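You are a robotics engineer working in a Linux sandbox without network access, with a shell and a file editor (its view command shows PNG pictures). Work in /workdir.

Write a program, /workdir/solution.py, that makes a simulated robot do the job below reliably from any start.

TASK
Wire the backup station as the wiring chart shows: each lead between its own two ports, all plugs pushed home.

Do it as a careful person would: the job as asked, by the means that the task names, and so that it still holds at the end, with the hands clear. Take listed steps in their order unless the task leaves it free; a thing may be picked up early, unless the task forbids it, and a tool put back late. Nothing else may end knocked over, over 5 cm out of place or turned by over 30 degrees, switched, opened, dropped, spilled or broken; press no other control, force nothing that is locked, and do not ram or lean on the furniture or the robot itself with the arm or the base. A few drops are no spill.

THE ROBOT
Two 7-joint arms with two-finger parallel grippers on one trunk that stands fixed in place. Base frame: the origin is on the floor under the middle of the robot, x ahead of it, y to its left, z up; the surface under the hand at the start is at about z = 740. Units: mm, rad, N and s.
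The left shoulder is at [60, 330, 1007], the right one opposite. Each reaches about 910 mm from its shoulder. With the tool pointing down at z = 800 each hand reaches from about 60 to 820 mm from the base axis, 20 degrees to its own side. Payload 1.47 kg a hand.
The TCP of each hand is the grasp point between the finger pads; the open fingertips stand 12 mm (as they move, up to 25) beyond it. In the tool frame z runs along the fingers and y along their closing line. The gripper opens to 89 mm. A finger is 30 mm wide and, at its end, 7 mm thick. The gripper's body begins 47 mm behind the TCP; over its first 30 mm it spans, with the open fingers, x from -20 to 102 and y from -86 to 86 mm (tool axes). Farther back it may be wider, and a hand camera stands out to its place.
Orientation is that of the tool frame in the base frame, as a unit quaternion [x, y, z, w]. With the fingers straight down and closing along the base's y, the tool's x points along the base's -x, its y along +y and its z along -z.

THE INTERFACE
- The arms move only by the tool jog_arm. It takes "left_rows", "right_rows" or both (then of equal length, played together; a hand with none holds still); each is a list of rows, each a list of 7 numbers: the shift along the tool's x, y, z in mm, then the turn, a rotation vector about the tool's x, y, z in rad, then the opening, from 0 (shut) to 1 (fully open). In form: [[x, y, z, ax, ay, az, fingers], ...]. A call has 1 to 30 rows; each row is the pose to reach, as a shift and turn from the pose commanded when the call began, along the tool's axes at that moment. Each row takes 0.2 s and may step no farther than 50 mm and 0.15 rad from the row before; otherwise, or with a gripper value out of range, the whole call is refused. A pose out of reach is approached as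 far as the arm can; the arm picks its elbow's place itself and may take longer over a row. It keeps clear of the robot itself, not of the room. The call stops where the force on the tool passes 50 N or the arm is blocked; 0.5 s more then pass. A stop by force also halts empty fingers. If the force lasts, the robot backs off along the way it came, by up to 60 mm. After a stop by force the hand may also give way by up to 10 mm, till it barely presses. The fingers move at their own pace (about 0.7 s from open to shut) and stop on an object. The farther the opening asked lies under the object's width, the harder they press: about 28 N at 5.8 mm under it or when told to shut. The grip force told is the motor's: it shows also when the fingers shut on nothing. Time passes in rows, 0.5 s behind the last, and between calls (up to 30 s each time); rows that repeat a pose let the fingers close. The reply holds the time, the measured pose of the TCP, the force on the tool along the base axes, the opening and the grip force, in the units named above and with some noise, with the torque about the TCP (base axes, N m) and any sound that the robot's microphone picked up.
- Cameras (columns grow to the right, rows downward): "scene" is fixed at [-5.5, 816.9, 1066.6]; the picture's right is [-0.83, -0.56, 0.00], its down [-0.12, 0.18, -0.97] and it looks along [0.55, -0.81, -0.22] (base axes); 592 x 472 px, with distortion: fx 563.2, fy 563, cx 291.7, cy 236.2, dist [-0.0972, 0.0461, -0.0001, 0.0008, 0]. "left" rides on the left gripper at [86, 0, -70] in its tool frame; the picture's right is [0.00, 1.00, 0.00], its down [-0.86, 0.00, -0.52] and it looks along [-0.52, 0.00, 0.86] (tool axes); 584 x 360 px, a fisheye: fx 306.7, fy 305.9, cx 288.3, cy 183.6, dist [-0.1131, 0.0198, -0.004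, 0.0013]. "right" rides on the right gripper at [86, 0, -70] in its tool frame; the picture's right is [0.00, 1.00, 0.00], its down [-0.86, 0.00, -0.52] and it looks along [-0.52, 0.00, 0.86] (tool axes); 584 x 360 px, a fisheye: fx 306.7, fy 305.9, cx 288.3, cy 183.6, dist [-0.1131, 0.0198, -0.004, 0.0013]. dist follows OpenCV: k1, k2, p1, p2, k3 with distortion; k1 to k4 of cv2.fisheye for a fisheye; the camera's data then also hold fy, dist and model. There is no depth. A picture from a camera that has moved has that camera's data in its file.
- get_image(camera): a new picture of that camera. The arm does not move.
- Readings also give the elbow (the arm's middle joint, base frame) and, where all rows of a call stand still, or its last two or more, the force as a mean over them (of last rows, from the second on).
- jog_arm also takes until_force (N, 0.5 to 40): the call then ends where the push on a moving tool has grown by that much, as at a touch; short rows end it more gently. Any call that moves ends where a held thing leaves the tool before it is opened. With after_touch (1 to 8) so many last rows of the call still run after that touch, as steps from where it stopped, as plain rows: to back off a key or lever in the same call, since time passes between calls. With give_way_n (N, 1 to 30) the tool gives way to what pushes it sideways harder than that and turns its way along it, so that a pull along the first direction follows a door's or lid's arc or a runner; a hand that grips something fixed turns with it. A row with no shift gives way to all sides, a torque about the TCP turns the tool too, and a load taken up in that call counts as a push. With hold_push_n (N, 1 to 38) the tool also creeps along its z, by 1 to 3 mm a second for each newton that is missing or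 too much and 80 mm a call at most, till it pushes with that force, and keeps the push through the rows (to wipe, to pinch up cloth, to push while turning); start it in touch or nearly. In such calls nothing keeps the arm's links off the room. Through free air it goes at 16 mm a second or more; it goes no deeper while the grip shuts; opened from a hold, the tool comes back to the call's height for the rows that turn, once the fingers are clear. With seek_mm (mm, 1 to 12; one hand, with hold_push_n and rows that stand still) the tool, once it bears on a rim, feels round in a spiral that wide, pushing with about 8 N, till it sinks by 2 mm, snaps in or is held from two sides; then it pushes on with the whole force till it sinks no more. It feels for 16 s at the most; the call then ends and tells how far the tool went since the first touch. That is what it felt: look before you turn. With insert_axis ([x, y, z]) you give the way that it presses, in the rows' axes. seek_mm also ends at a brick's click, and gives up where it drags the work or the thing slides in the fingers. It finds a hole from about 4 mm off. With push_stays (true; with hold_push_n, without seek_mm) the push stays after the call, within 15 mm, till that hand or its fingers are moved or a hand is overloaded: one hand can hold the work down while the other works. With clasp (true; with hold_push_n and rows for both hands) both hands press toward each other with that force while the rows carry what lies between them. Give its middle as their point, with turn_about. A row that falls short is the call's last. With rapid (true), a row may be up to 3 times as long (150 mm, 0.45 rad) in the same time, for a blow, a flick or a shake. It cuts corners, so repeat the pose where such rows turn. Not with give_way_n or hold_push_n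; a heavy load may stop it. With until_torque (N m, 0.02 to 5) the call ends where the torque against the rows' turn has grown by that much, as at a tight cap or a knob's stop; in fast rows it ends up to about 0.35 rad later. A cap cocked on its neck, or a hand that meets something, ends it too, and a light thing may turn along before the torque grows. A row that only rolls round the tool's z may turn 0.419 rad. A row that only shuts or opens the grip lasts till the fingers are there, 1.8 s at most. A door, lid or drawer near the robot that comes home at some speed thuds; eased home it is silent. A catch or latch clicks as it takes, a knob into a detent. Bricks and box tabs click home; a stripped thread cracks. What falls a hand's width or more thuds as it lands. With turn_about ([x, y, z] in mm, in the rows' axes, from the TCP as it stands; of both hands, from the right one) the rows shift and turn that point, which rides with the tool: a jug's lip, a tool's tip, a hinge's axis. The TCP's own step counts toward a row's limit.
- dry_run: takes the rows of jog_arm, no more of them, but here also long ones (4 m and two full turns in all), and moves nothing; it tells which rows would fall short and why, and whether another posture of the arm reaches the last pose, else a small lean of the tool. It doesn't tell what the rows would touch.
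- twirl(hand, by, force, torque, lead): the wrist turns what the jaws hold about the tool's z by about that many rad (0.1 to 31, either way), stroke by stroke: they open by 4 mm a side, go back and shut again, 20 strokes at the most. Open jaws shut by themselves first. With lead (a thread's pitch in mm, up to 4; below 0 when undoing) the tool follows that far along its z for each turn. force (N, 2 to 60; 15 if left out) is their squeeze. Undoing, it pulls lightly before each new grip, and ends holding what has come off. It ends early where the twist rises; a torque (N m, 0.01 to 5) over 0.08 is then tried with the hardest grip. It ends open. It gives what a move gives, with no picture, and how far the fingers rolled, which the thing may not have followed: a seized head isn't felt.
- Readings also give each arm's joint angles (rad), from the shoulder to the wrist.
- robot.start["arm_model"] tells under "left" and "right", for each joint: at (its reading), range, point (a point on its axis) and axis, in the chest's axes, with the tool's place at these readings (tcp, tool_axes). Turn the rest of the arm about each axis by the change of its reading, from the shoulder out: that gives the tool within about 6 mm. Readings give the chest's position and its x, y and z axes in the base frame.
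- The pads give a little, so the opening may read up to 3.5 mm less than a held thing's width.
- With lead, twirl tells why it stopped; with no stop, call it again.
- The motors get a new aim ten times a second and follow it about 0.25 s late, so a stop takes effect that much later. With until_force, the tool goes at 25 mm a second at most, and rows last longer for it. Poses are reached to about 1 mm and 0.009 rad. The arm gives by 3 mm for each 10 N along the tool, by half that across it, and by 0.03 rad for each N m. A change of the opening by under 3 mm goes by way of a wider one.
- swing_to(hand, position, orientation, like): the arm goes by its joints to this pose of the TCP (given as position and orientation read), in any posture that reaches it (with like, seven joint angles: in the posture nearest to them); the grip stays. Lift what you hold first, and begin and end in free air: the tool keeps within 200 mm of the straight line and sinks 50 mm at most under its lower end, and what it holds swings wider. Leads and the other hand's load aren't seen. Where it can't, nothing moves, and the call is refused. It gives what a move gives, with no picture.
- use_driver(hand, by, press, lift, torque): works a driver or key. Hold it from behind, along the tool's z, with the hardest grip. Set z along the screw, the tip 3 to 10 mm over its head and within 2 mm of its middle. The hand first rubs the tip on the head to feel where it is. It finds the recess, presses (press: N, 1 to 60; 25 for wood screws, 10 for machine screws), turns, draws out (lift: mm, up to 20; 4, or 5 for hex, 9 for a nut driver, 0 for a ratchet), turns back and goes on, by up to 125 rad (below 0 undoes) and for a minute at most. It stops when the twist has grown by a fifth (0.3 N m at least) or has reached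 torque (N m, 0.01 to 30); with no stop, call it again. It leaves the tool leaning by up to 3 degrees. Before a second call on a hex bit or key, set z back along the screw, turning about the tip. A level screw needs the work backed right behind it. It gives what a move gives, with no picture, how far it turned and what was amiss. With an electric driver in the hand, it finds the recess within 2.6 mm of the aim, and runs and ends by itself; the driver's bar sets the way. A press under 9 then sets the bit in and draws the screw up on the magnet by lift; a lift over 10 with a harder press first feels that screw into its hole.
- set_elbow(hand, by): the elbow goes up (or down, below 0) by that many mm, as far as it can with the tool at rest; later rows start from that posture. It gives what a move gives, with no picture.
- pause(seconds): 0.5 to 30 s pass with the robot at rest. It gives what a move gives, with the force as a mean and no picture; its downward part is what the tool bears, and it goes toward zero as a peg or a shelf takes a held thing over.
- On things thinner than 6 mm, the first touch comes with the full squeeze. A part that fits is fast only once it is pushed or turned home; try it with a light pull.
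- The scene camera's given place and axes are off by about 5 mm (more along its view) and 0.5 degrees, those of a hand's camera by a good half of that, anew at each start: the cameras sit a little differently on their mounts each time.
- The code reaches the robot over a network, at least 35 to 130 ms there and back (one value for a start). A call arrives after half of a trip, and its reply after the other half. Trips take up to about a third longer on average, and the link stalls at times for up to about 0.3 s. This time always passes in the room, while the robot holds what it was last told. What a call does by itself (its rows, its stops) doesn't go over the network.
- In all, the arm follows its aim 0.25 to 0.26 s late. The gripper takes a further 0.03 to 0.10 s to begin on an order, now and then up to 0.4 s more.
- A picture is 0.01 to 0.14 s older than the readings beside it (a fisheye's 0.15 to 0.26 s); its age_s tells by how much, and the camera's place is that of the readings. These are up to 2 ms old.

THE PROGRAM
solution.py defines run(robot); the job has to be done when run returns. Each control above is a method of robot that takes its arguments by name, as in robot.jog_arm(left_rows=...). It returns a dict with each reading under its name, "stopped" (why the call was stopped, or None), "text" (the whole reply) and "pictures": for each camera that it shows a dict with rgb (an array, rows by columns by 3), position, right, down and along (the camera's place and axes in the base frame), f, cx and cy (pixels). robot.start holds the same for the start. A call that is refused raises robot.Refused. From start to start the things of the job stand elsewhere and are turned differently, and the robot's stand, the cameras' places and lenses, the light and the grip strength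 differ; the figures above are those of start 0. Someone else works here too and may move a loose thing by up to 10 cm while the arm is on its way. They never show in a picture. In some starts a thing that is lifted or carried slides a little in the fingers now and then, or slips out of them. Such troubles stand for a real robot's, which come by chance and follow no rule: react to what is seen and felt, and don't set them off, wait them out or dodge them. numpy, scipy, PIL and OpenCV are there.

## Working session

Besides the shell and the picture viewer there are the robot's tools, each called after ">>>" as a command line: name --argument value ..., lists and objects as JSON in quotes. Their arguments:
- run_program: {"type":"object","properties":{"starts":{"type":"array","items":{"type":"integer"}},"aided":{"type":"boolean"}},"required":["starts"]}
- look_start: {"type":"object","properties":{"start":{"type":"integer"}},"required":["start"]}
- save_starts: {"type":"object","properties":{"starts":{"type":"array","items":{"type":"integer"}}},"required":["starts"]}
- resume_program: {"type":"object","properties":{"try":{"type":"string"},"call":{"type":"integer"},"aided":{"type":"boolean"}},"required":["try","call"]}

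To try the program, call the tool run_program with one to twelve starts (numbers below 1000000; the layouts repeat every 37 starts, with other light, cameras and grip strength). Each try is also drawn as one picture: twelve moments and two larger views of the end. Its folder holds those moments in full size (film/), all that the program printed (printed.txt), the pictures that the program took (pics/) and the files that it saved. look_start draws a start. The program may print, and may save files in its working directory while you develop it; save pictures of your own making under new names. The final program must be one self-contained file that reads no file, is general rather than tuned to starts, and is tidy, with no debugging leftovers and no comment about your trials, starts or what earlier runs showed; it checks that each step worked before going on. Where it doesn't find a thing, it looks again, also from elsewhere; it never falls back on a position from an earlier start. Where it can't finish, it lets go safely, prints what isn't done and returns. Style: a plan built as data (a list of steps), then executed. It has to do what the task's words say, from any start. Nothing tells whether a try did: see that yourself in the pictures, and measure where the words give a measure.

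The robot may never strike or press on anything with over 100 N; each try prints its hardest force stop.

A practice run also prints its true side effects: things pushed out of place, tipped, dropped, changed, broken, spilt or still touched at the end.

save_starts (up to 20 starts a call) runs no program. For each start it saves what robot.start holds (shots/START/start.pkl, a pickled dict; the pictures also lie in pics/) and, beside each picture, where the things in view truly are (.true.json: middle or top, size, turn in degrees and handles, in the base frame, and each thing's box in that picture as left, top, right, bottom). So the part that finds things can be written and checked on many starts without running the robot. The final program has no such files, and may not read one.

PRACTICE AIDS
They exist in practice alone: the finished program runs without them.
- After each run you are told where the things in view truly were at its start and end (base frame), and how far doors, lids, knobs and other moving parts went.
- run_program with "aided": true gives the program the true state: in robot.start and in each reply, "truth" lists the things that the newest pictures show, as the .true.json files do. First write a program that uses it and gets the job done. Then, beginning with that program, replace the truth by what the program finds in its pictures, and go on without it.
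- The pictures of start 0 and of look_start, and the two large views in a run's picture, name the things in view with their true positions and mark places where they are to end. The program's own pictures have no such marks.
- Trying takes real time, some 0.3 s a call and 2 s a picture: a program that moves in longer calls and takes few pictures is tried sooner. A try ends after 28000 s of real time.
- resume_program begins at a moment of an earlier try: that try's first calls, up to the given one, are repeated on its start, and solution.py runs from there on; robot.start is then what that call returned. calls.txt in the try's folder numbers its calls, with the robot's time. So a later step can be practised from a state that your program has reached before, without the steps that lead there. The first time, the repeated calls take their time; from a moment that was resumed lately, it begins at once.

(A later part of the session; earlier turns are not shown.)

```bash
cd /workdir && cat src/b_vision.py
```

```text
# ---------------------------------------------------------------- pictures

class Frame:
    """The station's frame as it stands in the robot's base frame."""

    def __init__(self, origin=(0, 0, TABLE_Z), yaw=0.):
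        self.origin, self.yaw = np.array(origin, float), yaw
        self.axes = Rotation.from_euler('z', yaw, degrees=True).as_matrix()

    def point(self, base_point):
        return (np.asarray(base_point, float) - self.origin) @ self.axes

    def to_base(self, point):
        return self.origin + self.axes @ point


class Picture:
    """A camera's picture with its lens and place in a frame."""

    def __init__(self, data, frame, mount_shift=(0, 0, 0), opening=FULL_OPENING):
        self.rgb, self.opening = data['rgb'], opening
        left, _, right = np.linalg.svd([data['right'], data['down'], data['along']])
        self.axes = left @ right @ frame.axes
        self.tool_axes = self.axes.T @ EYE_AXES
        self.tcp = frame.point(data['position']) - self.tool_axes @ EYE
        self.eye = frame.point(data['position']) + np.asarray(mount_shift) @ self.axes
        self.focus = np.array([data['f'], data.get('fy', data['f'])])
        self.centre = np.array([data['cx'], data['cy']])
        self.dist = np.array(data['dist'], float)
        self.fisheye = data['model'] == 'fisheye'

    def _bend(self, angle):
        return np.polyval([*self.dist[3::-1], 1], angle * angle)

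    def pixels(self, points):
        """Where points appear in a hand camera's picture."""
        seen = (points - self.eye) @ self.axes.T
        off_axis = np.hypot(seen[..., 0], seen[..., 1]) + 1e-9
        angle = np.arctan2(off_axis, seen[..., 2])
        return self.centre + self.focus * seen[..., :2] * (angle * self._bend(angle) / off_axis)[..., None]

    def ray(self, pixel):
        flat = (np.asarray(pixel, float) - self.centre) / self.focus
        if not self.fisheye:
            flat = cv2.undistortPoints(flat.reshape(1, 1, 2), np.eye(3), self.dist).ravel()
            return np.append(flat, 1) @ self.axes
        angle = radius = np.linalg.norm(flat) + 1e-9
        for _ in range(15):
            angle = radius / self._bend(angle)
        return np.append(flat * np.sin(angle) / radius, np.cos(angle)) @ self.axes

    def onto_plane(self, points, z):
        """Where points appear to lie on a level plane, as seen from the camera."""
        sight = points - self.eye
        return self.eye[:2] + sight[:, :2] * ((z - self.eye[2]) / np.minimum(sight[:, 2], -5))[:, None]

    def sample(self, points):
        """The colours at a grid of points, and which of the points the picture covers."""
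        at = self.pixels(points).astype(np.float32)
        rows, columns = self.rgb.shape[:2]
        covered = ((at > 1) & (at < [columns - 2, rows - 2])).all(-1)
        covered &= np.linalg.norm((at - self.centre) / self.focus, axis=-1) < 0.92
        return cv2.remap(self.rgb.astype(np.float32), at[..., 0], at[..., 1], cv2.INTER_LINEAR), covered


def find_mount_shift(picture):
    """How far a hand camera sits off its nominal place, from the outline of the open fingers."""
    half = picture.opening / 2 + 0.5
    outline = [((15, half + 2.5, 11.4), (15, half + 6, 11.4), (0, 0, 1), 6),
               ((11, half, 12.1), (-12, half, 12.1), (0, -1, 0), 12),
               ((-15, half, 7), (-15, half, -24), (0, -1, 0), 14),
               ((15, half + 7.2, 10), (15, half + 7.2, -3), (0, 1, 0), 10)]
    points, normals = [], []
    for side, (first, last, outward, count) in itertools.product((-1, 1), outline):
        to_frame = picture.tool_axes * [1, side, 1]
        edge = picture.tcp + np.linspace(first, last, count) @ to_frame.T
        at = picture.pixels(edge)
        normal = (at[-1] - at[0])[::-1] * [1, -1] / np.linalg.norm(at[-1] - at[0])
        normal *= np.sign(normal @ (picture.pixels(edge[0] + to_frame @ outward) - at[0]))
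        points.append(edge)
        normals += [normal] * count
    points, normals = np.vstack(points), np.array(normals)
    bright = cv2.GaussianBlur(picture.rgb.max(2).astype(np.float32), (0, 0), 0.8)
    best = np.zeros(3)
    for step, reach, gap in ((1, 11, 2), (0.4, 4, 1.2), (0.15, 4, 1)):
        shifts = best + corners(*[np.arange(-reach, reach + 1) * step] * 3)
        at = picture.pixels(points - (shifts @ picture.axes)[:, None])
        outer, inner = (map_coordinates(bright, (at + s * normals).T[::-1], order=1, mode='nearest')
                        for s in (gap, -gap))
        best = shifts[(np.sign(outer - inner) * np.sqrt(abs(outer - inner))).mean(0).argmax()]
    return best


def find_bezels(picture):
    """The light plates with a dark hole in their middle, taken to be at the ports' height: x, y and a weight."""
    rgb = cv2.resize(picture.rgb, None, fx=2, fy=2, interpolation=cv2.INTER_CUBIC)
    grey, found = rgb.min(2), []
    for level in (30, 40, 52, 65, 80, 100, 120, 145, 170):
        outlines, tree = cv2.findContours((grey > level).astype(np.uint8), cv2.RETR_CCOMP, cv2.CHAIN_APPROX_NONE)
        for index, outline in enumerate(outlines):
            parent = tree[0][index][3]
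            if parent < 0 or len(outline) < 8:
                continue
            hole, plate = cv2.moments(outline), cv2.moments(outlines[parent])
            if hole['m00'] < 5 or not 0.03 < hole['m00'] / plate['m00'] < 0.35:
                continue
            hole_at, plate_at = (np.array([m['m10'], m['m01']]) / m['m00'] for m in (hole, plate))
            if (np.linalg.norm(hole_at - plate_at) > 0.15 * np.sqrt(plate['m00'])
                    or np.ptp(rgb[round(hole_at[1]), round(hole_at[0])]) > 20 + 0.3 * level
                    or plate['m00'] < 0.85 * cv2.contourArea(cv2.convexHull(outlines[parent]))):
                continue
            ray = picture.ray(plate_at / 2 - 0.25)
            if ray[2] > -0.1:
                continue
            sight = ray * (PORT_HEIGHT - picture.eye[2]) / ray[2]
            place = (picture.eye + sight)[:2]
            area = plate['m00'] / 4 * (sight @ sight) / picture.focus.prod()
            if 100 < area < 700 and all(np.linalg.norm(place - other[:2]) > 8 for other in found):
                found.append(np.append(place, (100 * ray[2] / np.linalg.norm(sight)) ** 4))
    return found


def open_ports(picture):
    """The ports whose hole shows in a picture, each with how far to the left of its expected place."""
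    return {port: y - port.y for x, y, _ in find_bezels(picture) for port in PORTS if np.hypot(x, y - port.y) < 9}


def fit_row(bezels):
    """Fits the row of ports to bezels: its middle, its yaw, and how many of the ports were seen."""
    places, weights = np.reshape(bezels, (-1, 3))[:, :2], np.reshape(bezels, (-1, 3))[:, 2]
    offsets = np.array([port.y for port in PORTS])
    spans = offsets[:, None] - offsets
    best_score, best_gaps = 0, None
    for first, second in itertools.permutations(places, 2):
        span = np.linalg.norm(first - second)
        if span < 90 or first[1] < second[1]:
            continue
        for index in np.nonzero(abs(spans - span) < 8)[0]:
            row = first + (offsets - offsets[index])[:, None] * (first - second) / span
            gaps = np.linalg.norm(row[:, None] - places, axis=2)
            score = (np.maximum(0, 1 - (gaps / 12) ** 2) * weights ** 0.125).max(1).sum()
            if score > best_score:
                best_score, best_gaps = score, gaps
    if best_gaps is None:
        return None, None, 0
    ports, seen = np.nonzero(best_gaps < 12)
    along = np.polyfit(offsets[ports], places[seen], 1, w=np.sqrt(weights[seen]))[0]
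    along /= np.linalg.norm(along)
    middle = np.average(places[seen] - offsets[ports, None] * along, axis=0, weights=weights[seen])
    return middle, np.degrees(np.arctan2(-along[0], along[1])), len(set(ports))


def ramp(value, low, high):
    return np.clip((value - low) / (high - low), 0, 1)


def colour_maps(relative):
    """How much each pixel looks like each lead, from its colour relative to a neutral background."""
    red, green, blue = np.moveaxis(relative, -1, 0)
    most, least = relative.max(-1), relative.min(-1)
    scale = np.maximum(most, 0.45)
    neutral = 1 - ramp((most - least) / scale, 0.25, 0.45)
    return {
        'blue': ramp((blue - red) / scale, 0.2, 0.55),
        'yellow': ramp((np.minimum(red, green) - blue) / scale, 0.17, 0.5),
        'red': ramp((red - np.maximum(green, blue)) / scale, 0.25, 0.6),
        'white': ramp(least, 1.08, 1.32) * neutral,
        'black': (1 - ramp(most, 0.45, 0.75)) * neutral,
    }


def read_chart(picture):
    """The colour of the lead that the chart draws at each port, or None if it can't be made out."""
    z, y = np.mgrid[195:265, -170:255]
    rgb, _ = picture.sample(np.dstack([np.full_like(y, WALL[0][0]), y, z]))
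    maps = colour_maps(rgb / np.maximum(np.median(rgb[:30], axis=(0, 1)), 8))
    maps['white'] = 1 - np.max([value for colour, value in maps.items() if colour != 'white'], axis=0)
    maps = {colour: cv2.blur(value, (5, 7)) for colour, value in maps.items()}
    readings = []
    for mark_z, shift in itertools.product(range(229, 258, 2), range(-20, 21)):
        cells = [(mark_z - z[0, 0], int(0.458 * port.y + 42.5 + shift - y[0, 0])) for port in PORTS]
        readings.append([max((maps[colour][cell], colour) for colour, kind in LEADS.items() if kind == port.kind)
                         for port, cell in zip(PORTS, cells)])
    clearness, colours = zip(*max(readings, key=lambda marks: sum(value for value, _ in marks)))
    if min(clearness) > 0.5 and all(colours.count(colour) == 2 for colour in LEADS):
        return dict(zip(PORTS, colours))
    return None


@functools.lru_cache
def plug_parts(kind):
    """Corner points of a plug's body, sleeve, first bit of cable and tip; x runs to its tip from the body's middle."""
    turn = np.radians(np.arange(22.5, 360, 45))
    ring = np.c_[np.cos(turn), np.sin(turn)]
    outline = ring * 0.52 if kind.round else corners((-0.5, 0.5), (-0.5, 0.5))
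    end = kind.length / 2
    sections = [[(x, outline * (kind.width, kind.height)) for x in (-end, end)],
                [(-end, ring * 3.6), (-end - SLEEVE, ring * 2.8)],
                [(x, ring * 2.2) for x in (-end - SLEEVE, -end - SLEEVE - 12)],
                [(x, outline * (kind.tip_width, kind.tip_height)) for x in (end, end + kind.tip)]]
    return [np.array([(x, *point) for x, section in part for point in section]) for part in sections]


class Plug(namedtuple('Plug', 'colour at yaw score on_edge', defaults=(0, 0, False))):
    """A plug: the middle of its body, and the way its tip points."""

    @property
    def kind(self):
        return LEADS[self.colour]

    @property
    def rise(self):
        """How much higher its middle stands than if it lay flat."""
        return self.on_edge * (self.kind.width - self.kind.height) / 2

    @property
    def parts(self):
        aside = heading(self.yaw + 90)
        axes = np.array([heading(self.yaw), UP, aside] if self.on_edge else [heading(self.yaw), aside, UP])
        return [self.at + UP * self.rise + points @ axes for points in plug_parts(self.kind)]

    def distance(self, other):
        return np.linalg.norm((self.at - other.at)[:2])


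class Strand(Plug):
    """A short piece of a lead's cable, to be gripped like a plug."""

    kind = CABLE


def disc(radius):
    return cv2.getStructuringElement(cv2.MORPH_ELLIPSE, (2 * radius + 1,) * 2)


def slopes(image, blur):
    """An image's gradient, as two channels."""
    smooth = cv2.GaussianBlur(image.astype(np.float32), (0, 0), blur)
    return np.dstack([cv2.Sobel(smooth, cv2.CV_32F, dx, 1 - dx) / 8 for dx in (0, 1)])


class TopView:
    """The table as seen from above in 1 mm cells, made from one hand picture; rows run along x, columns along y."""

    PLANE = 6
    REACH = 44  # half the size of a plug's template

    def __init__(self, picture, fixed_boxes):
        self.picture = picture
        reach = 1.4 * picture.eye[2]
        self.corner, far = (np.clip(picture.eye[:2] + way * reach, *TABLE.T).astype(int) for way in (-1, 1))
        x, y = np.mgrid[self.corner[0]:far[0], self.corner[1]:far[1]]
        self.rgb, covered = picture.sample(np.dstack([x, y, np.full_like(x, self.PLANE)]))
        covered &= np.hypot(x - picture.eye[0], y - picture.eye[1]) < reach
        self.valid = covered & self._unhidden(fixed_boxes, 0)
        # A plug that lies against a device shows in front of its foot, if the two differ in colour.
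        with_feet = self.valid | covered & (x < 12) & self._unhidden(fixed_boxes, 18)
        self.masks = {colour: self.valid if colour in DEVICE_COLOURS else with_feet for colour in LEADS}
        maps = colour_maps(self.rgb / self._table_colour())
        self.maps = {colour: (value * self.masks[colour]).astype(np.float32) for colour, value in maps.items()}
        self.clutter = ramp(np.max(list(self.maps.values()), axis=0), 0.3, 0.9) * self.valid

    def _unhidden(self, boxes, foot):
        """The cells that neither the fingers hide, nor what of some boxes stands above a foot height."""
        hidden = np.zeros(self.rgb.shape[:2], np.uint8)
        for box in boxes:
            self.draw(hidden, np.maximum(corners(*box), (-np.inf, -np.inf, foot)))
        for box in finger_boxes(self.picture.opening):
            self.draw(hidden, self.picture.tcp + corners(*box) @ self.picture.tool_axes.T)
        return cv2.dilate(hidden, disc(3)) == 0

    def draw(self, image, points, corner=None, scale=1):
        """Fills the outline that a convex solid has in this view."""
        cells = self.picture.onto_plane(points, self.PLANE) - (self.corner if corner is None else corner)
        cells = (cells[:, ::-1] + 0.5) * scale - 0.5
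        cv2.fillConvexPoly(image, cv2.convexHull(np.round(cells * 8).astype(np.int32)), 1, shift=3)

    def _table_colour(self):
        """The colour of the bare table at each place, with its light and shade."""
        small, valid = self.rgb[::4, ::4], self.valid[::4, ::4]
        if not valid.any():
            return np.ones(3)
        usual = np.maximum(np.median(small[valid], axis=0), 8)
        relative = small / usual
        bare = (valid & (relative.min(-1) > 0.75 * relative.max(-1))).astype(np.float32)[..., None]
        filler = (cv2.GaussianBlur(small * bare, (0, 0), 4) + 1e-3 * usual) / (
            cv2.GaussianBlur(bare, (0, 0), 4)[..., None] + 1e-3)
        smooth = cv2.medianBlur(np.where(bare > 0, small, filler).astype(np.uint8), 13)
        smooth = cv2.GaussianBlur(smooth.astype(np.float32), (0, 0), 0.7)
        rows, columns = np.indices(self.valid.shape, np.float32) / 4
        return np.maximum(cv2.remap(smooth, columns, rows, cv2.INTER_LINEAR, borderMode=cv2.BORDER_REPLICATE), 8)

    def patch(self, image, at, reach):
        """A square cut-out round a place, zero beyond the view, and the place of its first cell."""
        first = np.round(at[:2] - self.corner) - reach
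        cut = cv2.warpAffine(image, np.array([[1, 0, -first[1]], [0, 1, -first[0]]]), (2 * reach + 1,) * 2)
        return cut, self.corner + first

    def shows(self, plug):
        return self.patch(self.masks[plug.colour].astype(np.float32), plug.at, 20)[0].mean() > 0.7

    def _others(self, colour):
        return np.max([value for name, value in self.maps.items() if name != colour], axis=0)

    def _evidence(self, colour):
        """Four channels: whether a cell has the colour, the way an edge there leads into it, and that edge's force."""
        own, others = self.maps[colour], self._others(colour)
        area = own - (1 - own) * (1 - 0.8 * others) * self.masks[colour]
        if colour == 'white':
            edges = slopes(np.log(self.rgb.min(-1) + 8), 0.8) * (1 - cv2.dilate(others, disc(2)))[..., None]
        else:
            edges = 0.3 * slopes(own, 0.8)
        edges *= (self.masks[colour] / (np.linalg.norm(edges, axis=-1) + 0.02))[..., None]
        return np.dstack([area, edges, (edges ** 2).sum(-1)]).astype(np.float32)

    def _template(self, plug):
        """What a plug makes of the evidence, weighted so that a perfect match scores about 1."""
        size = 2 * self.REACH + 1
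        corner = np.round(plug.at[:2]) - self.REACH
        body, sleeve, cable, _ = plug.parts
        if plug.colour == 'white':  # its sides are no lighter than the table
            body = body[body[:, 2] > body[:, 2].mean()]
        fine = np.zeros((3 * size, 3 * size), np.uint8)
        for points in (body, sleeve, cable):
            self.draw(fine, points, corner, 3)
        inside = cv2.resize(fine.astype(np.float32), (size, size), interpolation=cv2.INTER_AREA)
        along = np.tensordot(heading(plug.yaw)[:2], np.indices((size, size)), 1)
        back, front = along[inside > 0.5].min(), along[inside > 0.5].max()
        weight = (along > back + 3) * (1 + 1.5 * ramp(along, front - 6, front - 2))
        area = (inside - cv2.GaussianBlur(inside, (0, 0), 4)) * weight
        core = cv2.erode(inside, disc(4))
        edges = slopes(inside, 0.8) * weight[..., None]
        share = 0.25 if plug.colour == 'white' else 0.5
        return np.dstack([share * area / abs(area).sum(), (1 - share) * edges / np.linalg.norm(edges, axis=-1).sum(),
                          -0.45 * core / (core.sum() + 1)]).astype(np.float32)

    def _match(self, evidence, plug, turns, slack):
        """The best fit among some turns of a plug, each moved within some slack."""
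        cut, _ = self.patch(evidence, plug.at, self.REACH + slack)
        scores = np.array([cv2.matchTemplate(cut, self._template(plug._replace(yaw=plug.yaw + turn)), cv2.TM_CCORR)
                           for turn in turns])
        turn, *cell = np.unravel_index(scores.argmax(), scores.shape)
        return plug._replace(at=plug.at + np.append(np.subtract(cell, slack), 0), yaw=wrap(plug.yaw + turns[turn]),
                             score=float(scores.max()) - 0.08 * plug.on_edge)

    def _cable_map(self, colour):
        """How much each cell looks like a lead's cable; a white one shows best as a thin bright line."""
        if colour != 'white':
            return self.maps[colour]
        lines = cv2.morphologyEx(cv2.GaussianBlur(np.log(self.rgb.max(-1) + 8), (0, 0), 0.7), cv2.MORPH_TOPHAT, disc(4))
        return ramp(lines, 0.04, 0.16) * (1 - cv2.dilate(self._others(colour), disc(1))) * self.masks[colour]

    def _tail(self, cable_map, plug):
        """How clearly a cable leaves a plug's rear end, from 0 to 1."""
        lines = [plug.at - 20 * heading(plug.yaw) + aside * heading(plug.yaw + 90)
                 - np.outer(range(26), heading(plug.yaw + bend)) for aside in (-2, 0, 2) for bend in range(-30, 31, 5)]
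        return map_coordinates(cable_map, (np.array(lines)[..., :2] - self.corner).T, order=1).mean(0).max()

    def _seeds(self, evidence, colour):
        """Rough places of plugs, from one search of the whole view at half its size."""
        def halved(image):
            return 2 * cv2.GaussianBlur(image, (0, 0), 1)[::2, ::2]

        below = Plug(colour, np.append(self.picture.eye[:2], LEADS[colour].height / 2))
        shapes = [below._replace(yaw=yaw, on_edge=on_edge)
                  for yaw in range(0, 360, 20) for on_edge in {False, not below.kind.round}]
        field = cv2.copyMakeBorder(halved(evidence), *[self.REACH // 2] * 4, cv2.BORDER_CONSTANT)
        scores = np.array([cv2.matchTemplate(field, halved(self._template(shape)), cv2.TM_CCORR) for shape in shapes])
        best = scores.max(0)
        return [Plug(colour, np.append(self.corner + (2 * row, 2 * column), below.at[2]),
                     shapes[scores[:, row, column].argmax()].yaw, best[row, column])
                for row, column in np.argwhere((best == cv2.dilate(best, disc(7))) & (best > 0.14))]

    def plugs(self, colour):
        """The loose plugs of one colour, the clearest first."""
        evidence, cable_map = self._evidence(colour), self._cable_map(colour)
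        found = []
        for seed in clearest(self._seeds(evidence, colour), 14)[:6]:
            fits = [self._match(evidence, seed._replace(on_edge=on_edge), range(half - 24, half + 25, 12), 16)
                    for half in (0, 180) for on_edge in {False, not seed.kind.round}]
            fits = [self._match(evidence, fit, range(-8, 9, 2), 3) for fit in fits if fit.score > 0.24]
            found += sorted(fits, key=lambda fit: fit.score + 0.3 * self._tail(cable_map, fit))[-1:]
        return [plug for plug in clearest(found, 14) if plug.score > 0.3]

    def strands(self, colour):
        """Pieces of one lead's cable that lie straight and single, the straightest first."""
        cable_map = self._cable_map(colour)
        ridge, bulk = (cv2.GaussianBlur(cable_map, (0, 0), blur) for blur in (1.5, 4))
        dx, dy = np.moveaxis(slopes(cable_map, 1), -1, 0)
        grain = cv2.GaussianBlur(np.dstack([dy * dy - dx * dx, -2 * dx * dy, dx * dx + dy * dy]), (0, 0), 7)
        cells = np.argwhere((ridge > 0.4) & (ridge == cv2.dilate(ridge, disc(2))) & (bulk < 0.6))
        places = self.picture.onto_plane(np.c_[cells + self.corner, np.full(len(cells), self.PLANE)], 2)
        found = [Strand(colour, np.append(place, 2), np.degrees(np.arctan2(sine, cosine)) / 2, np.hypot(sine, cosine) / force)
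                 for place, (cosine, sine, force) in zip(places, grain[tuple(cells.T)])]
        return [strand for strand in clearest(found, 10) if strand.score > 0.75]


def clearest(plugs, apart):
    """Plugs by falling score, without those that lie close to a clearer one."""
    kept = []
    for plug in sorted(plugs, key=lambda p: -p.score):
        if all(plug.distance(other) > apart for other in kept):
            kept.append(plug)
    return kept
```

```bash
cd /workdir && cat src/c_hand.py src/d_plan.py
```

```text
# ---------------------------------------------------------------- moving a hand

class Setback(Exception):
    """Something went wrong with a step, which may be tried again."""


class Pose(namedtuple('Pose', 'at yaw pitch roll', defaults=(0, 0, 0))):
    """A pose of the TCP. The yaw counts on past a full turn, as the wrist winds; pitch points the fingers ahead."""

    @property
    def axes(self):
        return Rotation.from_euler('ZXY', [self.yaw, self.roll, -self.pitch], degrees=True).as_matrix() @ FINGERS_DOWN

    def moved(self, shift):
        return self._replace(at=self.at + shift)

    def at_height(self, z):
        return self.moved(UP * (z - self.at[2]))

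    def drawn_back(self, distance):
        return self.moved(-distance * self.axes[:, 2])

    def with_axes(self, axes):
        yaw, roll, lean = Rotation.from_matrix(axes @ FINGERS_DOWN).as_euler('ZXY', degrees=True)
        return Pose(self.at, self.yaw + wrap(yaw - self.yaw), -lean, roll)

    def spun(self, angle):
        return self.with_axes(self.axes @ Rotation.from_euler('z', angle, degrees=True).as_matrix())


def path(start, goals, step, turn=8):
    """Poses in small steps from a start through some goals."""
    poses = []
    for goal in goals:
        first, last = (np.r_[pose.at, pose[1:]] for pose in (start, goal))
        count = int(max(np.linalg.norm((last - first)[:3]) / step, abs(last - first)[3:].sum() / turn)) + 1
        poses += [Pose(row[:3], *row[3:]) for row in np.linspace(first, last, count + 1)[1:]]
        start = goal
    return poses


class Rig:
    """The robot, its newest readings and the frame in which they are told."""

    def __init__(self, robot):
        self.robot, self.reply, self.frame = robot, dict(robot.start), Frame()
        self.pops = []  # where a hand was when a plug was heard to leave a port, till that port is known

    def call(self, control, **arguments):
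        try:
            self.reply.update(getattr(self.robot, control)(**arguments))
        except self.robot.Refused as refusal:
            raise Setback(f'{control} was refused: {refusal}') from refusal
        return self.reply

    def heard(self, sound):
        return any(line.startswith('heard') and sound in line for line in self.reply['text'].splitlines())


class Hand:
    """One arm with its gripper and camera."""

    def __init__(self, rig, name):
        self.rig, self.name = rig, name
        self.side = 1 if name == 'left' else -1
        self.shoulder = rig.reply['chest position'] + SHOULDER * (1, self.side, 1)
        self.opening = min(self.width, FULL_OPENING)
        self.mount_shift = find_mount_shift(Picture(rig.reply['pictures'][name], rig.frame, opening=self.width))
        self.aim = Pose(np.zeros(3), self.side * (np.degrees(self._read('joint angles')[6]) + 160))
        self.aim = self.pose

    def _read(self, what):
        return np.array(self.rig.reply[f'{self.name}_{what}'], float)

    @property
    def width(self):
        return float(self._read('grip_width'))

    @property
    def force(self):
        return self._read('contact_force') @ self.rig.frame.axes

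    @property
    def pose(self):
        axes = self.rig.frame.axes.T @ Rotation.from_quat(self._read('orientation')).as_matrix()
        return Pose(self.rig.frame.point(self._read('position')), self.aim.yaw).with_axes(axes)

    def picture(self):
        time.sleep(0.25)  # a picture is that much older than the camera place given with it
        data = self.rig.call('get_image', camera=self.name)['pictures'][self.name]
        return Picture(data, self.rig.frame, self.mount_shift, self.width)

    def strain(self, pose):
        """How near a pose is to the limits of the arm's length and of its wrist: 0 well within, infinite beyond."""
        fingers, outward = pose.axes[:, 2], pose.at - self.rig.frame.point(self.shoulder)
        flange = outward - 247 * fingers
        stretch = np.hypot(flange @ fingers, np.linalg.norm(np.cross(flange, fingers)) - 76)
        twist = self.side * (pose.yaw - np.degrees(np.arctan2(outward[1], outward[0])))
        margins = np.array([(645 - stretch) / 35, (twist + 38) / 18, (393 - twist) / 18])
        return 30 * np.maximum(0, 1 - margins).sum() if margins.min() > 0 else np.inf

    def effort(self, pose):
        return self.strain(pose) + abs(pose.yaw - self.aim.yaw) / 40

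    def windings(self, pose):
        """The pose in each winding of the wrist that may reach it."""
        poses = [pose._replace(yaw=wrap(pose.yaw) + turns * 360) for turns in (-1, 0, 1)]
        return [pose for pose in poses if self.strain(pose) < np.inf]

    def hindrance(self, goals):
        """What keeps the arm from reaching these poses in turn, as far as rotation vectors can tell the way."""
        poses = itertools.takewhile(lambda pose: abs(pose.yaw - self.aim.yaw) < 300, path(self.aim, goals, 400, 40))
        return self.rig.call('dry_run', **self._rows(poses))['text'].partition('short')[2]

    @property
    def wound_up(self):
        joints = self._read('joint angles')
        return abs(joints[0] - joints[2]) > 4

    def swing_shoulder(self):
        """Changes to the shoulder's other posture, half a turn from this one; the hand comes back to its pose."""
        joints = self._read('joint angles')
        half_turn = np.pi * np.sign(joints[0])
        joints[:3] = joints[0] - half_turn, -joints[1], np.clip(joints[2] + half_turn, -3, 3)
        self.rig.call('swing_to', hand=self.name, position=self._read('position').tolist(),
                      orientation=self._read('orientation').tolist(), like=joints.tolist())
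        self.aim = self.pose

    def _rows(self, poses):
        back, turn, rows = self.aim.axes.T, np.zeros(3), []
        for pose in poses:
            short = Rotation.from_matrix(back @ pose.axes).as_rotvec()
            long = short * (1 - 2 * np.pi / (np.linalg.norm(short) + 1e-9))
            turn = long if np.linalg.norm(long - turn) < np.linalg.norm(short - turn) and short.any() else short
            rows.append(np.r_[back @ (pose.at - self.aim.at), turn, self.opening / FULL_OPENING].tolist())
        return {f'{self.name}_rows': rows}

    def jog(self, poses, **options):
        """Runs through some poses in one call; tells whether the hand got to the last."""
        stopped = self.rig.call('jog_arm', **self._rows(poses), **options)['stopped']
        self.aim, goal = poses[len(poses) // 2], poses[-1]
        reached = self.pose
        arrived = (not stopped and np.linalg.norm(reached.at - goal.at) < 5
                   and abs(np.subtract(reached[1:], goal[1:])).max() < 2.5)
        self.aim = goal if arrived else reached
        if self.rig.heard('pop'):
            self.rig.pops.append(reached.at)
        return arrived

    def move(self, goal, step=45, **options):
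        """Goes straight to a pose; tells whether the hand got there."""
        poses = path(self.aim, [goal], step)
        return all(self.jog(poses[first:first + 20], **options) for first in range(0, len(poses), 20))

    def go(self, *goals, step=45):
        """Goes through some poses, which it has to reach."""
        for goal in goals:
            if not (self.move(goal, step) or not self.rig.reply['stopped'] and self.move(goal, step)):
                raise Setback(f'the {self.name} hand fell short: {self.rig.reply["stopped"] or "out of reach"}')

    def settle(self):
        """Takes out what the hand stands off its aim."""
        goal = self.aim
        if np.linalg.norm(self.pose.at - goal.at) > 1.6:
            self.aim = self.pose
            self.go(goal)

    def set_opening(self, opening):
        self.opening = opening
        self.jog([self.aim] * 2)


# ---------------------------------------------------------------- planning ways and grips

TRAVEL_HEIGHTS = (95, 135, 175, 215)
FLOOR = 0.8  # what is left between the fingertips and the table at a grip
ROOM = 3.5  # and between the hand and the devices
FRONT_STRIP = -72  # a plug that lies nearer to the devices is hard to take
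# Turns of the hand against the plug, each with its cost and its best pitch. Only 0 can go on to a port.
TURNS = {0: (0, 8), 180: (12, 8), 90: (10, 20), -90: (10, 20), 35: (40, 14), -35: (40, 14), 60: (45, 20), -60: (45, 20)}
PITCHES = (2, 8, 14, 20, 27)
OVERREACH = np.array([12, 0, 0])  # how far beyond its home an arm must reach to push a plug there

Grip = namedtuple('Grip', 'hand pose turn opening shift home')


@functools.lru_cache
def hand_points(opening):
    """Points all through the hand, in the tool's frame."""
    return np.vstack([corners(*[np.linspace(a, b, int(abs(b - a) / 11) + 2) for a, b in box])
                      for box in finger_boxes(opening) + HAND_BOXES])


def clearance(pose, opening, boxes):
    """The least room between the hand and some boxes, up to 25 mm; below 0 where it runs into them."""
    points = pose.at + hand_points(round(opening)) @ pose.axes.T
    spans = np.array(boxes + [WALL], float)
    spans = spans[np.maximum(spans[..., 0] - points.max(0), points.min(0) - spans[..., 1]).max(1) < 25, None]
    return np.maximum(spans[..., 0] - points, points - spans[..., 1]).max(2).min(initial=25)


def room_to_grip(pose, opening, boxes):
    """The least room that the hand has as it comes down on a pose and shuts there."""
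    return min(clearance(pose.moved(UP * lift), width, boxes)
               for lift, width in ((60, opening), (30, opening), (0, opening), (0, 0)))


def route(start, goal, opening, boxes):
    """A way up, across and down, as low as the boxes allow."""
    room = min(18, 2 + 0.3 * np.linalg.norm((goal.at - start.at)[:2]) + 0.2 * abs(goal.yaw - start.yaw))
    for height in TRAVEL_HEIGHTS:
        above = [pose.at_height(max(height, pose.at[2])) for pose in (start, goal)]
        if all(clearance(pose, opening, boxes) > room for pose in above[:1] + path(above[0], above[1:], 25, 20)):
            break
    rise = above[:1] if above[0].at[2] > start.at[2] + 1 else []
    return rise + above[1:] + ([goal] if above[1].at[2] > goal.at[2] else [])


def viewpoints(x, y):
    """Poses, each with a cost, from which a hand's camera looks over the table round a spot."""
    for yaw, pitch in itertools.product((0, 35, -35), (0, 18)):
        pose = Pose(np.zeros(3), yaw, pitch)
        eye = (x, y, 0) + 295 * (UP - np.tan(np.radians(26 + 0.7 * pitch)) * heading(yaw))
        yield abs(yaw) / 2 + pitch, pose.moved(eye - pose.axes @ EYE)


def seated(colour, port):
    """A plug as it stands when pushed home."""
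    return Plug(colour, np.array([-port.kind.length / 2, port.y, PORT_HEIGHT]))


def seated_box(port):
    half = port.kind.width / 2
    return (-port.kind.length - SLEEVE, 0), (port.y - half, port.y + half), (PORT_HEIGHT - 7, PORT_HEIGHT + 7)


def in_front_of(port, plug):
    """Whether a loose plug would be hard to take once that port is filled."""
    aside = abs(plug.at[1] - port.y)
    return plug.at[0] > FRONT_STRIP and aside < 75 or plug.at[0] > -100 and aside < 32


def span_across(plug, turn):
    """The plug's extent along the closing line of a hand that is turned against it."""
    return abs(heading(turn)) @ (plug.kind.width, plug.kind.length, 0)


def grip_pose(plug, turn, pitch, back):
    """The pose in which the fingertips stand beside a plug, a little behind its middle and then farther back."""
    pose = Pose(np.zeros(3), plug.yaw + turn, pitch)
    tips = corners((-15, 15), (0,), (finger_length(20),)) @ pose.axes.T
    middle = plug.at - (back + 5.5) * heading(pose.yaw)
    return pose._replace(at=np.append((middle - tips.mean(0))[:2], FLOOR - tips[:, 2].min()))


def pose_to_bring(plug, grip, target, roll=0):
    """The pose that brings a plug, taken in a grip pose, to where a target plug stands."""
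    in_hand = grip.axes.T @ (plug.at - grip.at) * (1, 0, 1)
    pose = Pose(target.at, grip.yaw + wrap(target.yaw - plug.yaw), grip.pitch, roll)
    return pose.moved(-pose.axes @ in_hand)


def grips(hands, plug, port, boxes, turns=TURNS, landing=lambda pose, turn, opening: (0, opening, 0)):
    """All ways to take a plug, each with a cost; one with a home pose can go straight on to the port."""
    found = []
    for turn, pitch, back in itertools.product(turns, PITCHES, (0, 3, 6)):
        pose, opening = grip_pose(plug, turn, pitch, back), span_across(plug, turn) + 10
        if back and turn % 180 == 0 or (room := room_to_grip(pose, opening, boxes)) < ROOM:
            continue
        cost, *way_down = landing(pose, turn, opening)
        cost += TURNS[turn][0] + abs(pitch - TURNS[turn][1]) + 3 * back + 4 * max(0, 9 - room)
        rolls = () if turn or not port else (0, 15, -15, 30, -30) if plug.kind.round else (0,)
        homes = [pose_to_bring(plug, pose, seated(plug.colour, port), roll) for roll in rolls]
        homes = [(home, abs(home.roll) + 2 * max(0, pitch - 14) + 4 * max(0, 5 - room))
                 for home in homes if (room := clearance(home, opening, FIXTURES)) > 0]
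        for hand in hands:
            for start in hand.windings(pose):
                grip, effort = Grip(hand, start, turn, *way_down, None), cost + hand.effort(start)
                found.append((effort, grip))
                found += [(effort + home_cost + hand.strain(end.moved(OVERREACH)), grip._replace(home=end))
                          for home, home_cost in homes for end in hand.windings(home) if abs(end.yaw - start.yaw) < 200]
    return [(cost, grip) for cost, grip in found if cost < np.inf]


def direct_cost(hands, plug, port, boxes):
    """What the best grip costs that takes a plug as it points, and straight on to the port if one is given."""
    return min((cost for cost, grip in grips(hands, plug, port, boxes, [0]) if grip.home or not port), default=np.inf)


class Landing:
    """Finds how the fingers best get down beside a plug, among the things that a view shows round it.

    They may come down ahead of the grip or behind it and slide along the plug, which pushes away a cable across it.
    """

    def __init__(self, view, plug, wired, boxes, varied):
        self.corner, self.boxes, self.varied = view.corner, boxes, varied
        itself = np.zeros(view.valid.shape, np.uint8)
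        for points in plug.parts:
            view.draw(itself, points)
        around = 1 - cv2.dilate(itself, disc(2))
        x, y = np.indices(around.shape) + view.corner[:, None, None]
        hanging = sum(view.maps[colour] * (x > -120) * (abs(y - port.y) < 50) for port, colour in wired.items())
        self.clutter = (view.clutter + 2 * hanging) * around
        self.other_plugs = cv2.erode(view.clutter * around, disc(3))
        self.own_cable = ramp(view.maps[plug.colour], 0.3, 0.9) * around

    def __call__(self, pose, turn, opening):
        """A cost, an opening, and how far ahead of the grip the fingers come down."""
        middle = (pose.at + pose.axes[:, 2] * finger_length(20))[:2] - self.corner
        ahead, aside = heading(pose.yaw), heading(pose.yaw + 90)

        def on_both_sides(image, along, across):
            along, across = np.meshgrid(np.arange(*along), np.outer((-1, 1), np.arange(*across)))
            cells = middle + along[..., None] * ahead[:2] + across[..., None] * aside[:2]
            return map_coordinates(image, cells.T, order=1).sum()

        found = []
        for wider, shift in itertools.product((0, -3, 6, 14), (0,) if turn % 180 else range(-70, 71, 10)):
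            width = opening + wider
            tips, pads = (shift - 16, shift + 21), (width / 2 - 1.5, width / 2 + 8)
            cost = on_both_sides(self.clutter, tips, pads) + 4 * on_both_sides(self.other_plugs, tips, (0, width / 2))
            cost += 0.6 * abs(wider)
            if shift:
                dragged = on_both_sides(self.own_cable, (min(shift, 0) - 16, max(shift, 0) + 16), pads)
                pushed = on_both_sides(self.clutter, (shift + 21, -10) if shift < 0 else (21, shift - 16), pads)
                cost += 25 + abs(shift) / 5 + dragged / 3 + 1.5 * pushed
            found.append((self.varied(cost), cost, width, shift))
        return next((0.4 * cost, width, shift) for _, cost, width, shift in sorted(found)
                    if all(room_to_grip(pose.moved(along * ahead), width, self.boxes) >= ROOM
                           for along in {0, shift / 2, shift}))


def meetings(hand, helper, plug, taken, home):
    """Ways to hold a plug out over the table, tip up: a cost, that pose, and the helper's poses that turn the tip."""
    ahead = plug.at + UP * plug.rise + (plug.kind.length / 2 + 4) * heading(plug.yaw)
    tip = taken.axes.T @ (ahead - taken.at) * (1, 0, 1)
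    found = []
    for x, aside, turn, slope in itertools.product((-230, -190, -150), range(0, 361, 40), range(-225, 226, 25), (45, 25)):
        at = np.array([x, home.at[1] - hand.side * aside, 160])
        held = Pose(at, home.yaw - hand.side * turn, taken.pitch + slope)
        cramp = max(0, 450 - np.linalg.norm((at - hand.rig.frame.point(hand.shoulder))[:2]))
        cost = hand.strain(held) + cramp / 4 + (aside - x) / 15 + abs(turn - 25) / 8 - slope / 3
        at_tip = Pose(at + held.axes @ tip, held.yaw, slope - 90).drawn_back(finger_length(5))
        for first in helper.windings(at_tip) if cost < np.inf else ():
            poses = [first.spun(-helper.side * angle) for angle in range(0, 91, 15)]
            found.append((cost + sum(helper.strain(pose.drawn_back(50)) for pose in poses[::6]), held, poses))
    return [way for way in found if way[0] < np.inf]


def next_lead(chart, loose):
    """The rightmost of some leads with their loose plugs, unless another order leaves fewer plugs under wired cables."""
    ports = {colour: [port for port in PORTS if chart[port] == colour] for colour in loose}
    middles = {colour: np.mean([port.y for port in ports[colour]]) for colour in loose}

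    def covered(wired, plug):
        cable = np.vstack([np.linspace((-30, port.y), (-230, middles[wired] - 15), 30) for port in ports[wired]])
        gap = np.linalg.norm(cable - (plug.at - 6 * heading(plug.yaw))[:2], axis=1).min()
        return 1 - ramp(gap, 20, 55) + 0.5 * any(in_front_of(port, plug) for port in ports[wired])

    costs = {(first, later): sum(covered(first, plug) for plug in loose[later]) + 0.2 * (middles[first] > middles[later])
             for first, later in itertools.permutations(loose, 2)}
    orders = itertools.permutations(loose)
    return min(orders, key=lambda order: sum(map(costs.get, itertools.combinations(order, 2))))[0]
```

```bash
cd /workdir && sed -n 1,300p src/e_job.py
```

```text
# ---------------------------------------------------------------- the job

SURVEY = [(-125, 330), (-125, -90)]  # spots to look at, which together show the whole table
SEARCH = [(-125, -370), (-125, 120), (-20, 530), (-20, -510)]
CLEAR = 0.5  # the score of a sighting that can be trusted
EMPTY = 6  # fingers that shut farther hold no plug


class Job:
    """What is known of the station, and the steps that wire it."""

    def __init__(self, robot):
        self.rig = Rig(robot)
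        self.hands = [Hand(self.rig, name) for name in ('left', 'right')]
        self.parked = set()
        self.bezels = []
        self.chart = None
        self.filled = {}  # the ports whose plug is home, each with the grip that brought it
        self.sightings = {colour: [] for colour in LEADS}
        self.duds = []  # sightings at which the fingers found no plug
        self.clutter = np.ones(np.ptp(TABLE, axis=1), np.float32)
        self.load = None  # the hand that holds a plug, the plug as it lay, and the pose that it was taken in
        self.setbacks = 0
        self.chance = np.random.default_rng(0)

    def varied(self, cost):
        """A cost, blurred the more the oftener a step went wrong, so that other ways get their turn."""
        return cost + self.chance.uniform(0, 15 * max(0, self.setbacks - 0.5))

    # -------- getting about

    @property
    def boxes(self):
        return FIXTURES + [seated_box(port) for port in self.filled]

    def set_frame(self, frame):
        turn = frame.yaw - self.rig.frame.yaw
        self.rig.frame = frame
        for hand in self.hands:
            hand.aim = hand.aim._replace(yaw=hand.aim.yaw - turn)
            hand.aim = hand.pose

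    def travel(self, hand, goal, step=45):
        self.park(self.other(hand))
        self.parked.discard(hand)
        hand.go(*route(hand.aim, goal, hand.opening, self.boxes), step=step)

    def park(self, hand):
        if hand not in self.parked:
            frame = self.rig.frame
            rest = Pose(frame.point([300, hand.side * 500, frame.origin[2] + 260]),
                        hand.side * np.clip(hand.side * (hand.aim.yaw + frame.yaw), 35, 380) - frame.yaw)
            hand.go(*route(hand.aim, rest, hand.opening, self.boxes))
            self.parked.add(hand)

    def other(self, hand):
        return next(other for other in self.hands if other is not hand)

    def free_shoulder(self, hand):
        """Swings a shoulder that has wound up back, well away from the devices."""
        self.parked.discard(hand)
        hand.move(hand.aim.at_height(260))
        hand.move(hand.aim.moved([min(0, -200 - hand.aim.at[0]), 0, 0]))
        if hand.aim.at[0] < -150 and hand.aim.at[2] > 210:
            with contextlib.suppress(Setback):
                hand.swing_shoulder()

    def cheapest(self, options, way_of):
        """Of (cost, hand, choice) options, the cheapest whose way its arm can follow; None if there is none."""
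        may_swing = set() if self.load else set(self.hands)
        for _, hand, choice in sorted(options, key=lambda o: self.varied(o[0]) + 8 * (o[1] in self.parked))[:24]:
            self.park(self.other(hand))
            hindrance = hand.hindrance(way_of(hand, choice))
            if ('joint 1' in hindrance or hand.wound_up) and hand in may_swing:
                may_swing.remove(hand)
                self.free_shoulder(hand)
                hindrance = hand.hindrance(way_of(hand, choice))
            if not hindrance:
                return hand, choice
        return None, None

    def go_to_look(self, choices):
        """Brings the hand that suits best to one of some (cost, pose) choices; returns it, or None if none can."""
        options = [(cost + hand.effort(goal) + np.linalg.norm(goal.at - hand.aim.at) / 40, hand, goal)
                   for cost, pose in choices for hand in self.hands for goal in hand.windings(pose)]
        hand, goal = self.cheapest(options, lambda h, goal: route(h.aim, goal, h.opening, self.boxes))
        if hand:
            self.travel(hand, goal)
        return hand

    # -------- looking

    def note_bezels(self, picture):
        self.bezels += [(*self.rig.frame.to_base([x, y, 0])[:2], weight) for x, y, weight in find_bezels(picture)]

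    def fit_frame(self):
        middle, yaw, count = fit_row(self.bezels)
        if count >= 6:
            self.set_frame(Frame((*middle, self.rig.frame.origin[2]), yaw))
        return count >= 6

    def find_station(self):
        shifts = {hand.name: hand.mount_shift for hand in self.hands}
        for name, data in self.rig.robot.start['pictures'].items():
            self.note_bezels(Picture(data, self.rig.frame, shifts.get(name, (0, 0, 0))))
        for hand, (aside, turn) in itertools.product(self.hands, ((200, 25), (350, 50))):
            if self.fit_frame():
                return
            for pose in hand.windings(Pose(np.array([330, hand.side * aside, 300]), hand.side * turn, 15))[:1]:
                hand.go(pose)
                self.note_bezels(hand.picture())
        if not self.fit_frame():
            raise Setback('the row of ports is not to be seen')

    def read_chart(self):
        for x, y, pitch in ((-140, 45, 58), (-260, 45, 40), (-160, 110, 55), (-160, -20, 55)):
            hand = self.go_to_look([(0, Pose(np.array([x, y, 290]), 0, pitch))])
            self.chart = hand and read_chart(hand.picture())
            if self.chart:
                return
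        raise Setback('the chart can not be read')

    def loose_count(self, colour):
        return 2 - sum(self.chart[port] == colour for port in self.filled)

    def loose_plugs(self, colour):
        return self.sightings[colour][:self.loose_count(colour)]

    def look(self, hand):
        """Takes a picture of the table, and notes the open ports, the loose plugs and the clutter in it."""
        picture = hand.picture()
        for port in self.filled.keys() & open_ports(picture).keys():
            print(f'{port.name} is open again')
            del self.filled[port], self.rig.pops[-1:]
        view = TopView(picture, self.boxes)
        rows, columns = np.nonzero(view.valid)
        self.clutter[tuple((np.c_[rows, columns] + view.corner - TABLE[:, 0]).T)] = view.clutter[rows, columns]
        for colour in filter(self.loose_count, LEADS):
            unseen = [plug for plug in self.sightings[colour] if not view.shows(plug)]
            seen = [plug._replace(score=plug.score - 0.08 * sum(plug.distance(dud) < 10 for dud in self.duds))
                    for plug in view.plugs(colour)]
            self.sightings[colour] = clearest(unseen + seen, 18)
        return view

    def look_over(self, spot):
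        hand = self.go_to_look(viewpoints(*spot))
        return hand and self.look(hand)

    def survey(self):
        first_guess = self.rig.frame
        self.sightings = {colour: [] for colour in LEADS}
        for view in filter(None, map(self.look_over, SURVEY)):
            self.note_bezels(view.picture)
        if not self.fit_frame() or np.linalg.norm(self.rig.frame.origin - first_guess.origin) > 6:
            raise Setback('the row of ports is not where it seemed to be')

    def check_ports(self):
        """Looks along the whole row for ports that have come open."""
        for y in (300, 70, -130, -300):
            self.look_over((-90, y))

    def search(self, port):
        """Looks over the table until a loose plug for a port shows; of two, returns that which is more in the way."""
        colour = self.chart[port]
        x, y = next((plug.at[:2] for plug in self.sightings[colour]), (-125, port.y))
        spots = [(np.clip(x - 40, -125, -20), y)] + sorted(SURVEY + SEARCH, key=lambda spot: abs(spot[1] - y))
        for count, spot in enumerate(spots):
            if any(plug.score > CLEAR - 0.03 * count for plug in self.loose_plugs(colour)):
                break
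            self.look_over(spot)
        plugs = self.loose_plugs(colour)
        return max((plug for plug in plugs if plug.score > 0.55 * plugs[0].score or plug is plugs[0]),
                   key=lambda plug: plug.at[0] + 100 * in_front_of(port, plug) + 2 * self.varied(0), default=None)

    def free_spots(self, near):
        """Places on the table in front of the row, the barest and nearest first."""
        crowding = cv2.filter2D(self.clutter, -1, disc(36).astype(np.float32))
        spots = corners(range(-205, -93, 16), range(-480, 541, 20), (0,))
        costs = [crowding[tuple((spot[:2] - TABLE[:, 0]).astype(int))] + 1.2 * np.linalg.norm((spot - near)[:2])
                 for spot in spots]
        return spots[np.argsort(costs)]

    def touch_table(self, spots):
        """The point at which the fingertips meet the table, on one of the first of some spots."""
        hand = self.go_to_look((rank, Pose(spot + UP * 95)) for rank, spot in enumerate(spots[:30]))
        if not hand:
            raise Setback('no hand reaches a bare spot')
        hand.opening = 30
        hand.go(hand.aim.at_height(60))
        if all(hand.move(hand.aim.at_height(z), step, until_force=4) for z, step in ((32, 5), (18, 1.2), (0, 2))):
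            raise Setback('the table was not felt')
        point = hand.pose.at - UP * finger_length(hand.opening)
        hand.go(hand.aim.at_height(95))
        return point

    def feel_table(self):
        """Finds the table's height by light touches on bare spots, until the two lowest agree."""
        spots, heights = self.free_spots(next(hand.aim.at for hand in self.hands if hand not in self.parked)), []
        while len(heights) < 2 or len(heights) < 4 and heights[1] - heights[0] > 0.8:
            point = self.touch_table(spots)
            spots, heights = spots[np.linalg.norm(spots - point, axis=1) > 35], sorted(heights + [point[2]])
        self.set_frame(Frame(self.rig.frame.origin + UP * np.mean(heights[:2]), self.rig.frame.yaw))

    # -------- taking plugs

    def choose_grip(self, plug, port, view=None, **choices):
        """The best grip; one that can't go on to the port is charged for the second grip that it makes necessary."""
        def way_of(hand, grip):
            way = route(hand.aim, grip.pose, grip.opening, self.boxes)
            if grip.home:
                way += [grip.pose.at_height(95), grip.home.moved([-45, 0, 35]), grip.home.moved(OVERREACH)]
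            return way

        if view:
            wired = {port: self.chart[port] for port in self.filled}
            choices['landing'] = Landing(view, plug, wired, self.boxes, self.varied)
        handy = plug._replace(at=np.array([-150, port.y if port else 0, plug.at[2]]), yaw=0)
        detour = 50 + min(direct_cost(self.hands, handy, port, self.boxes), 100)
        _, grip = self.cheapest([(cost + detour * (not grip.home), grip.hand, grip)
                                 for cost, grip in grips(self.hands, plug, port, self.boxes, **choices)], way_of)
        if not grip:
            raise Setback(f'no grip reaches the {plug.colour} plug')
        return grip

    def look_closely(self, plug, grip):
        """Looks from just above a grip; returns the view and the plug as it lies now."""
        hand, pose = grip.hand, grip.pose.at_height(125)._replace(pitch=max(grip.pose.pitch - 8, 0))
        while clearance(pose, grip.opening, self.boxes) < 12:
            pose = pose.moved(UP * 15)
        hand.opening = grip.opening
        self.travel(hand, pose if hand.strain(pose) < 20 else pose._replace(pitch=grip.pose.pitch))
        view = self.look(hand)
        near = [other for other in self.sightings[plug.colour] if view.shows(other) and other.distance(plug) < 150]
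        if not near:
            self.sightings[plug.colour] = [other for other in self.sightings[plug.colour] if other.distance(plug) > 30]
            raise Setback(f'the {plug.colour} plug is not where it was seen')
        return view, min(near, key=lambda other: other.distance(plug) - 150 * other.score)

    def lower(self, hand, goal):
        """Comes down gently on a pose; returns how far above it the hand was stopped."""
        hand.settle()
        arrived = hand.move(goal, step=2, until_force=4)
        if arrived and hand.pose.at[2] > goal.at[2] + 0.8:
            hand.aim = goal.at_height(hand.pose.at[2])
            arrived = hand.move(goal, step=1, until_force=4)
        if not arrived:
            hand.go(hand.aim.moved(UP * 0.8))
        return hand.pose.at[2] - goal.at[2]

    def grasp(self, plug, grip):
        """Comes down by its shift off a grip, slides to it, shuts on the plug and draws it back to that place.

        Returns whether the fingers got low enough for a firm hold.
        """
        hand, off = grip.hand, grip.shift * heading(grip.pose.yaw)
        hand.opening = grip.opening
        self.travel(hand, grip.pose.moved(off + UP * 17))
        if self.lower(hand, grip.pose.moved(off)) > 6 + 2 * plug.rise:
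            raise Setback(f'a finger came down on something beside the {plug.colour} plug')
        if grip.shift and not hand.move(grip.pose.at_height(hand.aim.at[2]), step=5, until_force=12):
            raise Setback(f'the fingers can not slide along the {plug.colour} plug')
        if grip.turn % 180 == 0 and hand.pose.at[2] > grip.pose.at[2] + 1.5:  # a finger stands on a cable
            hand.set_opening(plug.kind.width + 2)
            self.lower(hand, grip.pose)
        hand.set_opening(0)
        if grip.turn % 180 == 0 and not plug.kind.round:
            plug = plug._replace(on_edge=abs(hand.width - plug.kind.height) < 1.5)
        self.load = hand, plug._replace(yaw=hand.pose.yaw - grip.turn), hand.pose
        self.sightings[plug.colour] = [other._replace(score=0.6 * other.score) for other in self.sightings[plug.colour]
                                       if other.distance(plug) > 10]
        width, excess = hand.width, hand.width - span_across(plug, grip.turn)
        if not (-2.5 < excess + 2 * plug.rise < 1.6 if grip.turn == 0 else -15 < excess < 4):
            if excess < 0:
                self.duds.append(plug)
            self.let_go()
            raise Setback(f'the grip on the {plug.colour} plug reads {width:.1f} mm')
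        firm = hand.pose.at[2] < grip.pose.at[2] + 2.9
        if grip.shift:
            hand.go(hand.aim.moved(off + UP * 3), step=10)
        return firm

    def take(self, plug, port):
        """Looks at a plug until it lies as expected, and grasps it; returns the grip, without a home if it is weak."""
        for _ in range(3):
            expected = plug
            view, plug = self.look_closely(plug, self.choose_grip(plug, port))
            if plug.distance(expected) < 40 and abs(wrap(plug.yaw - expected.yaw)) < 30:
                break
        grip = self.choose_grip(plug, port, view)
        return grip if self.grasp(plug, grip) else grip._replace(home=None)

    def take_cable(self, colour, spot, cost):
        """Grasps the piece of a lead's cable round a spot that costs least; returns the hand and that piece."""
        view = self.look_over(spot)
        strands = [strand for strand in (view.strands(colour) if view else ()) if cost(strand) < np.inf]
        if not strands:
            raise Setback(f'neither a {colour} plug nor its cable is there to be taken')
        strand = min(strands, key=lambda strand: self.varied(cost(strand)) - 60 * strand.score)
```

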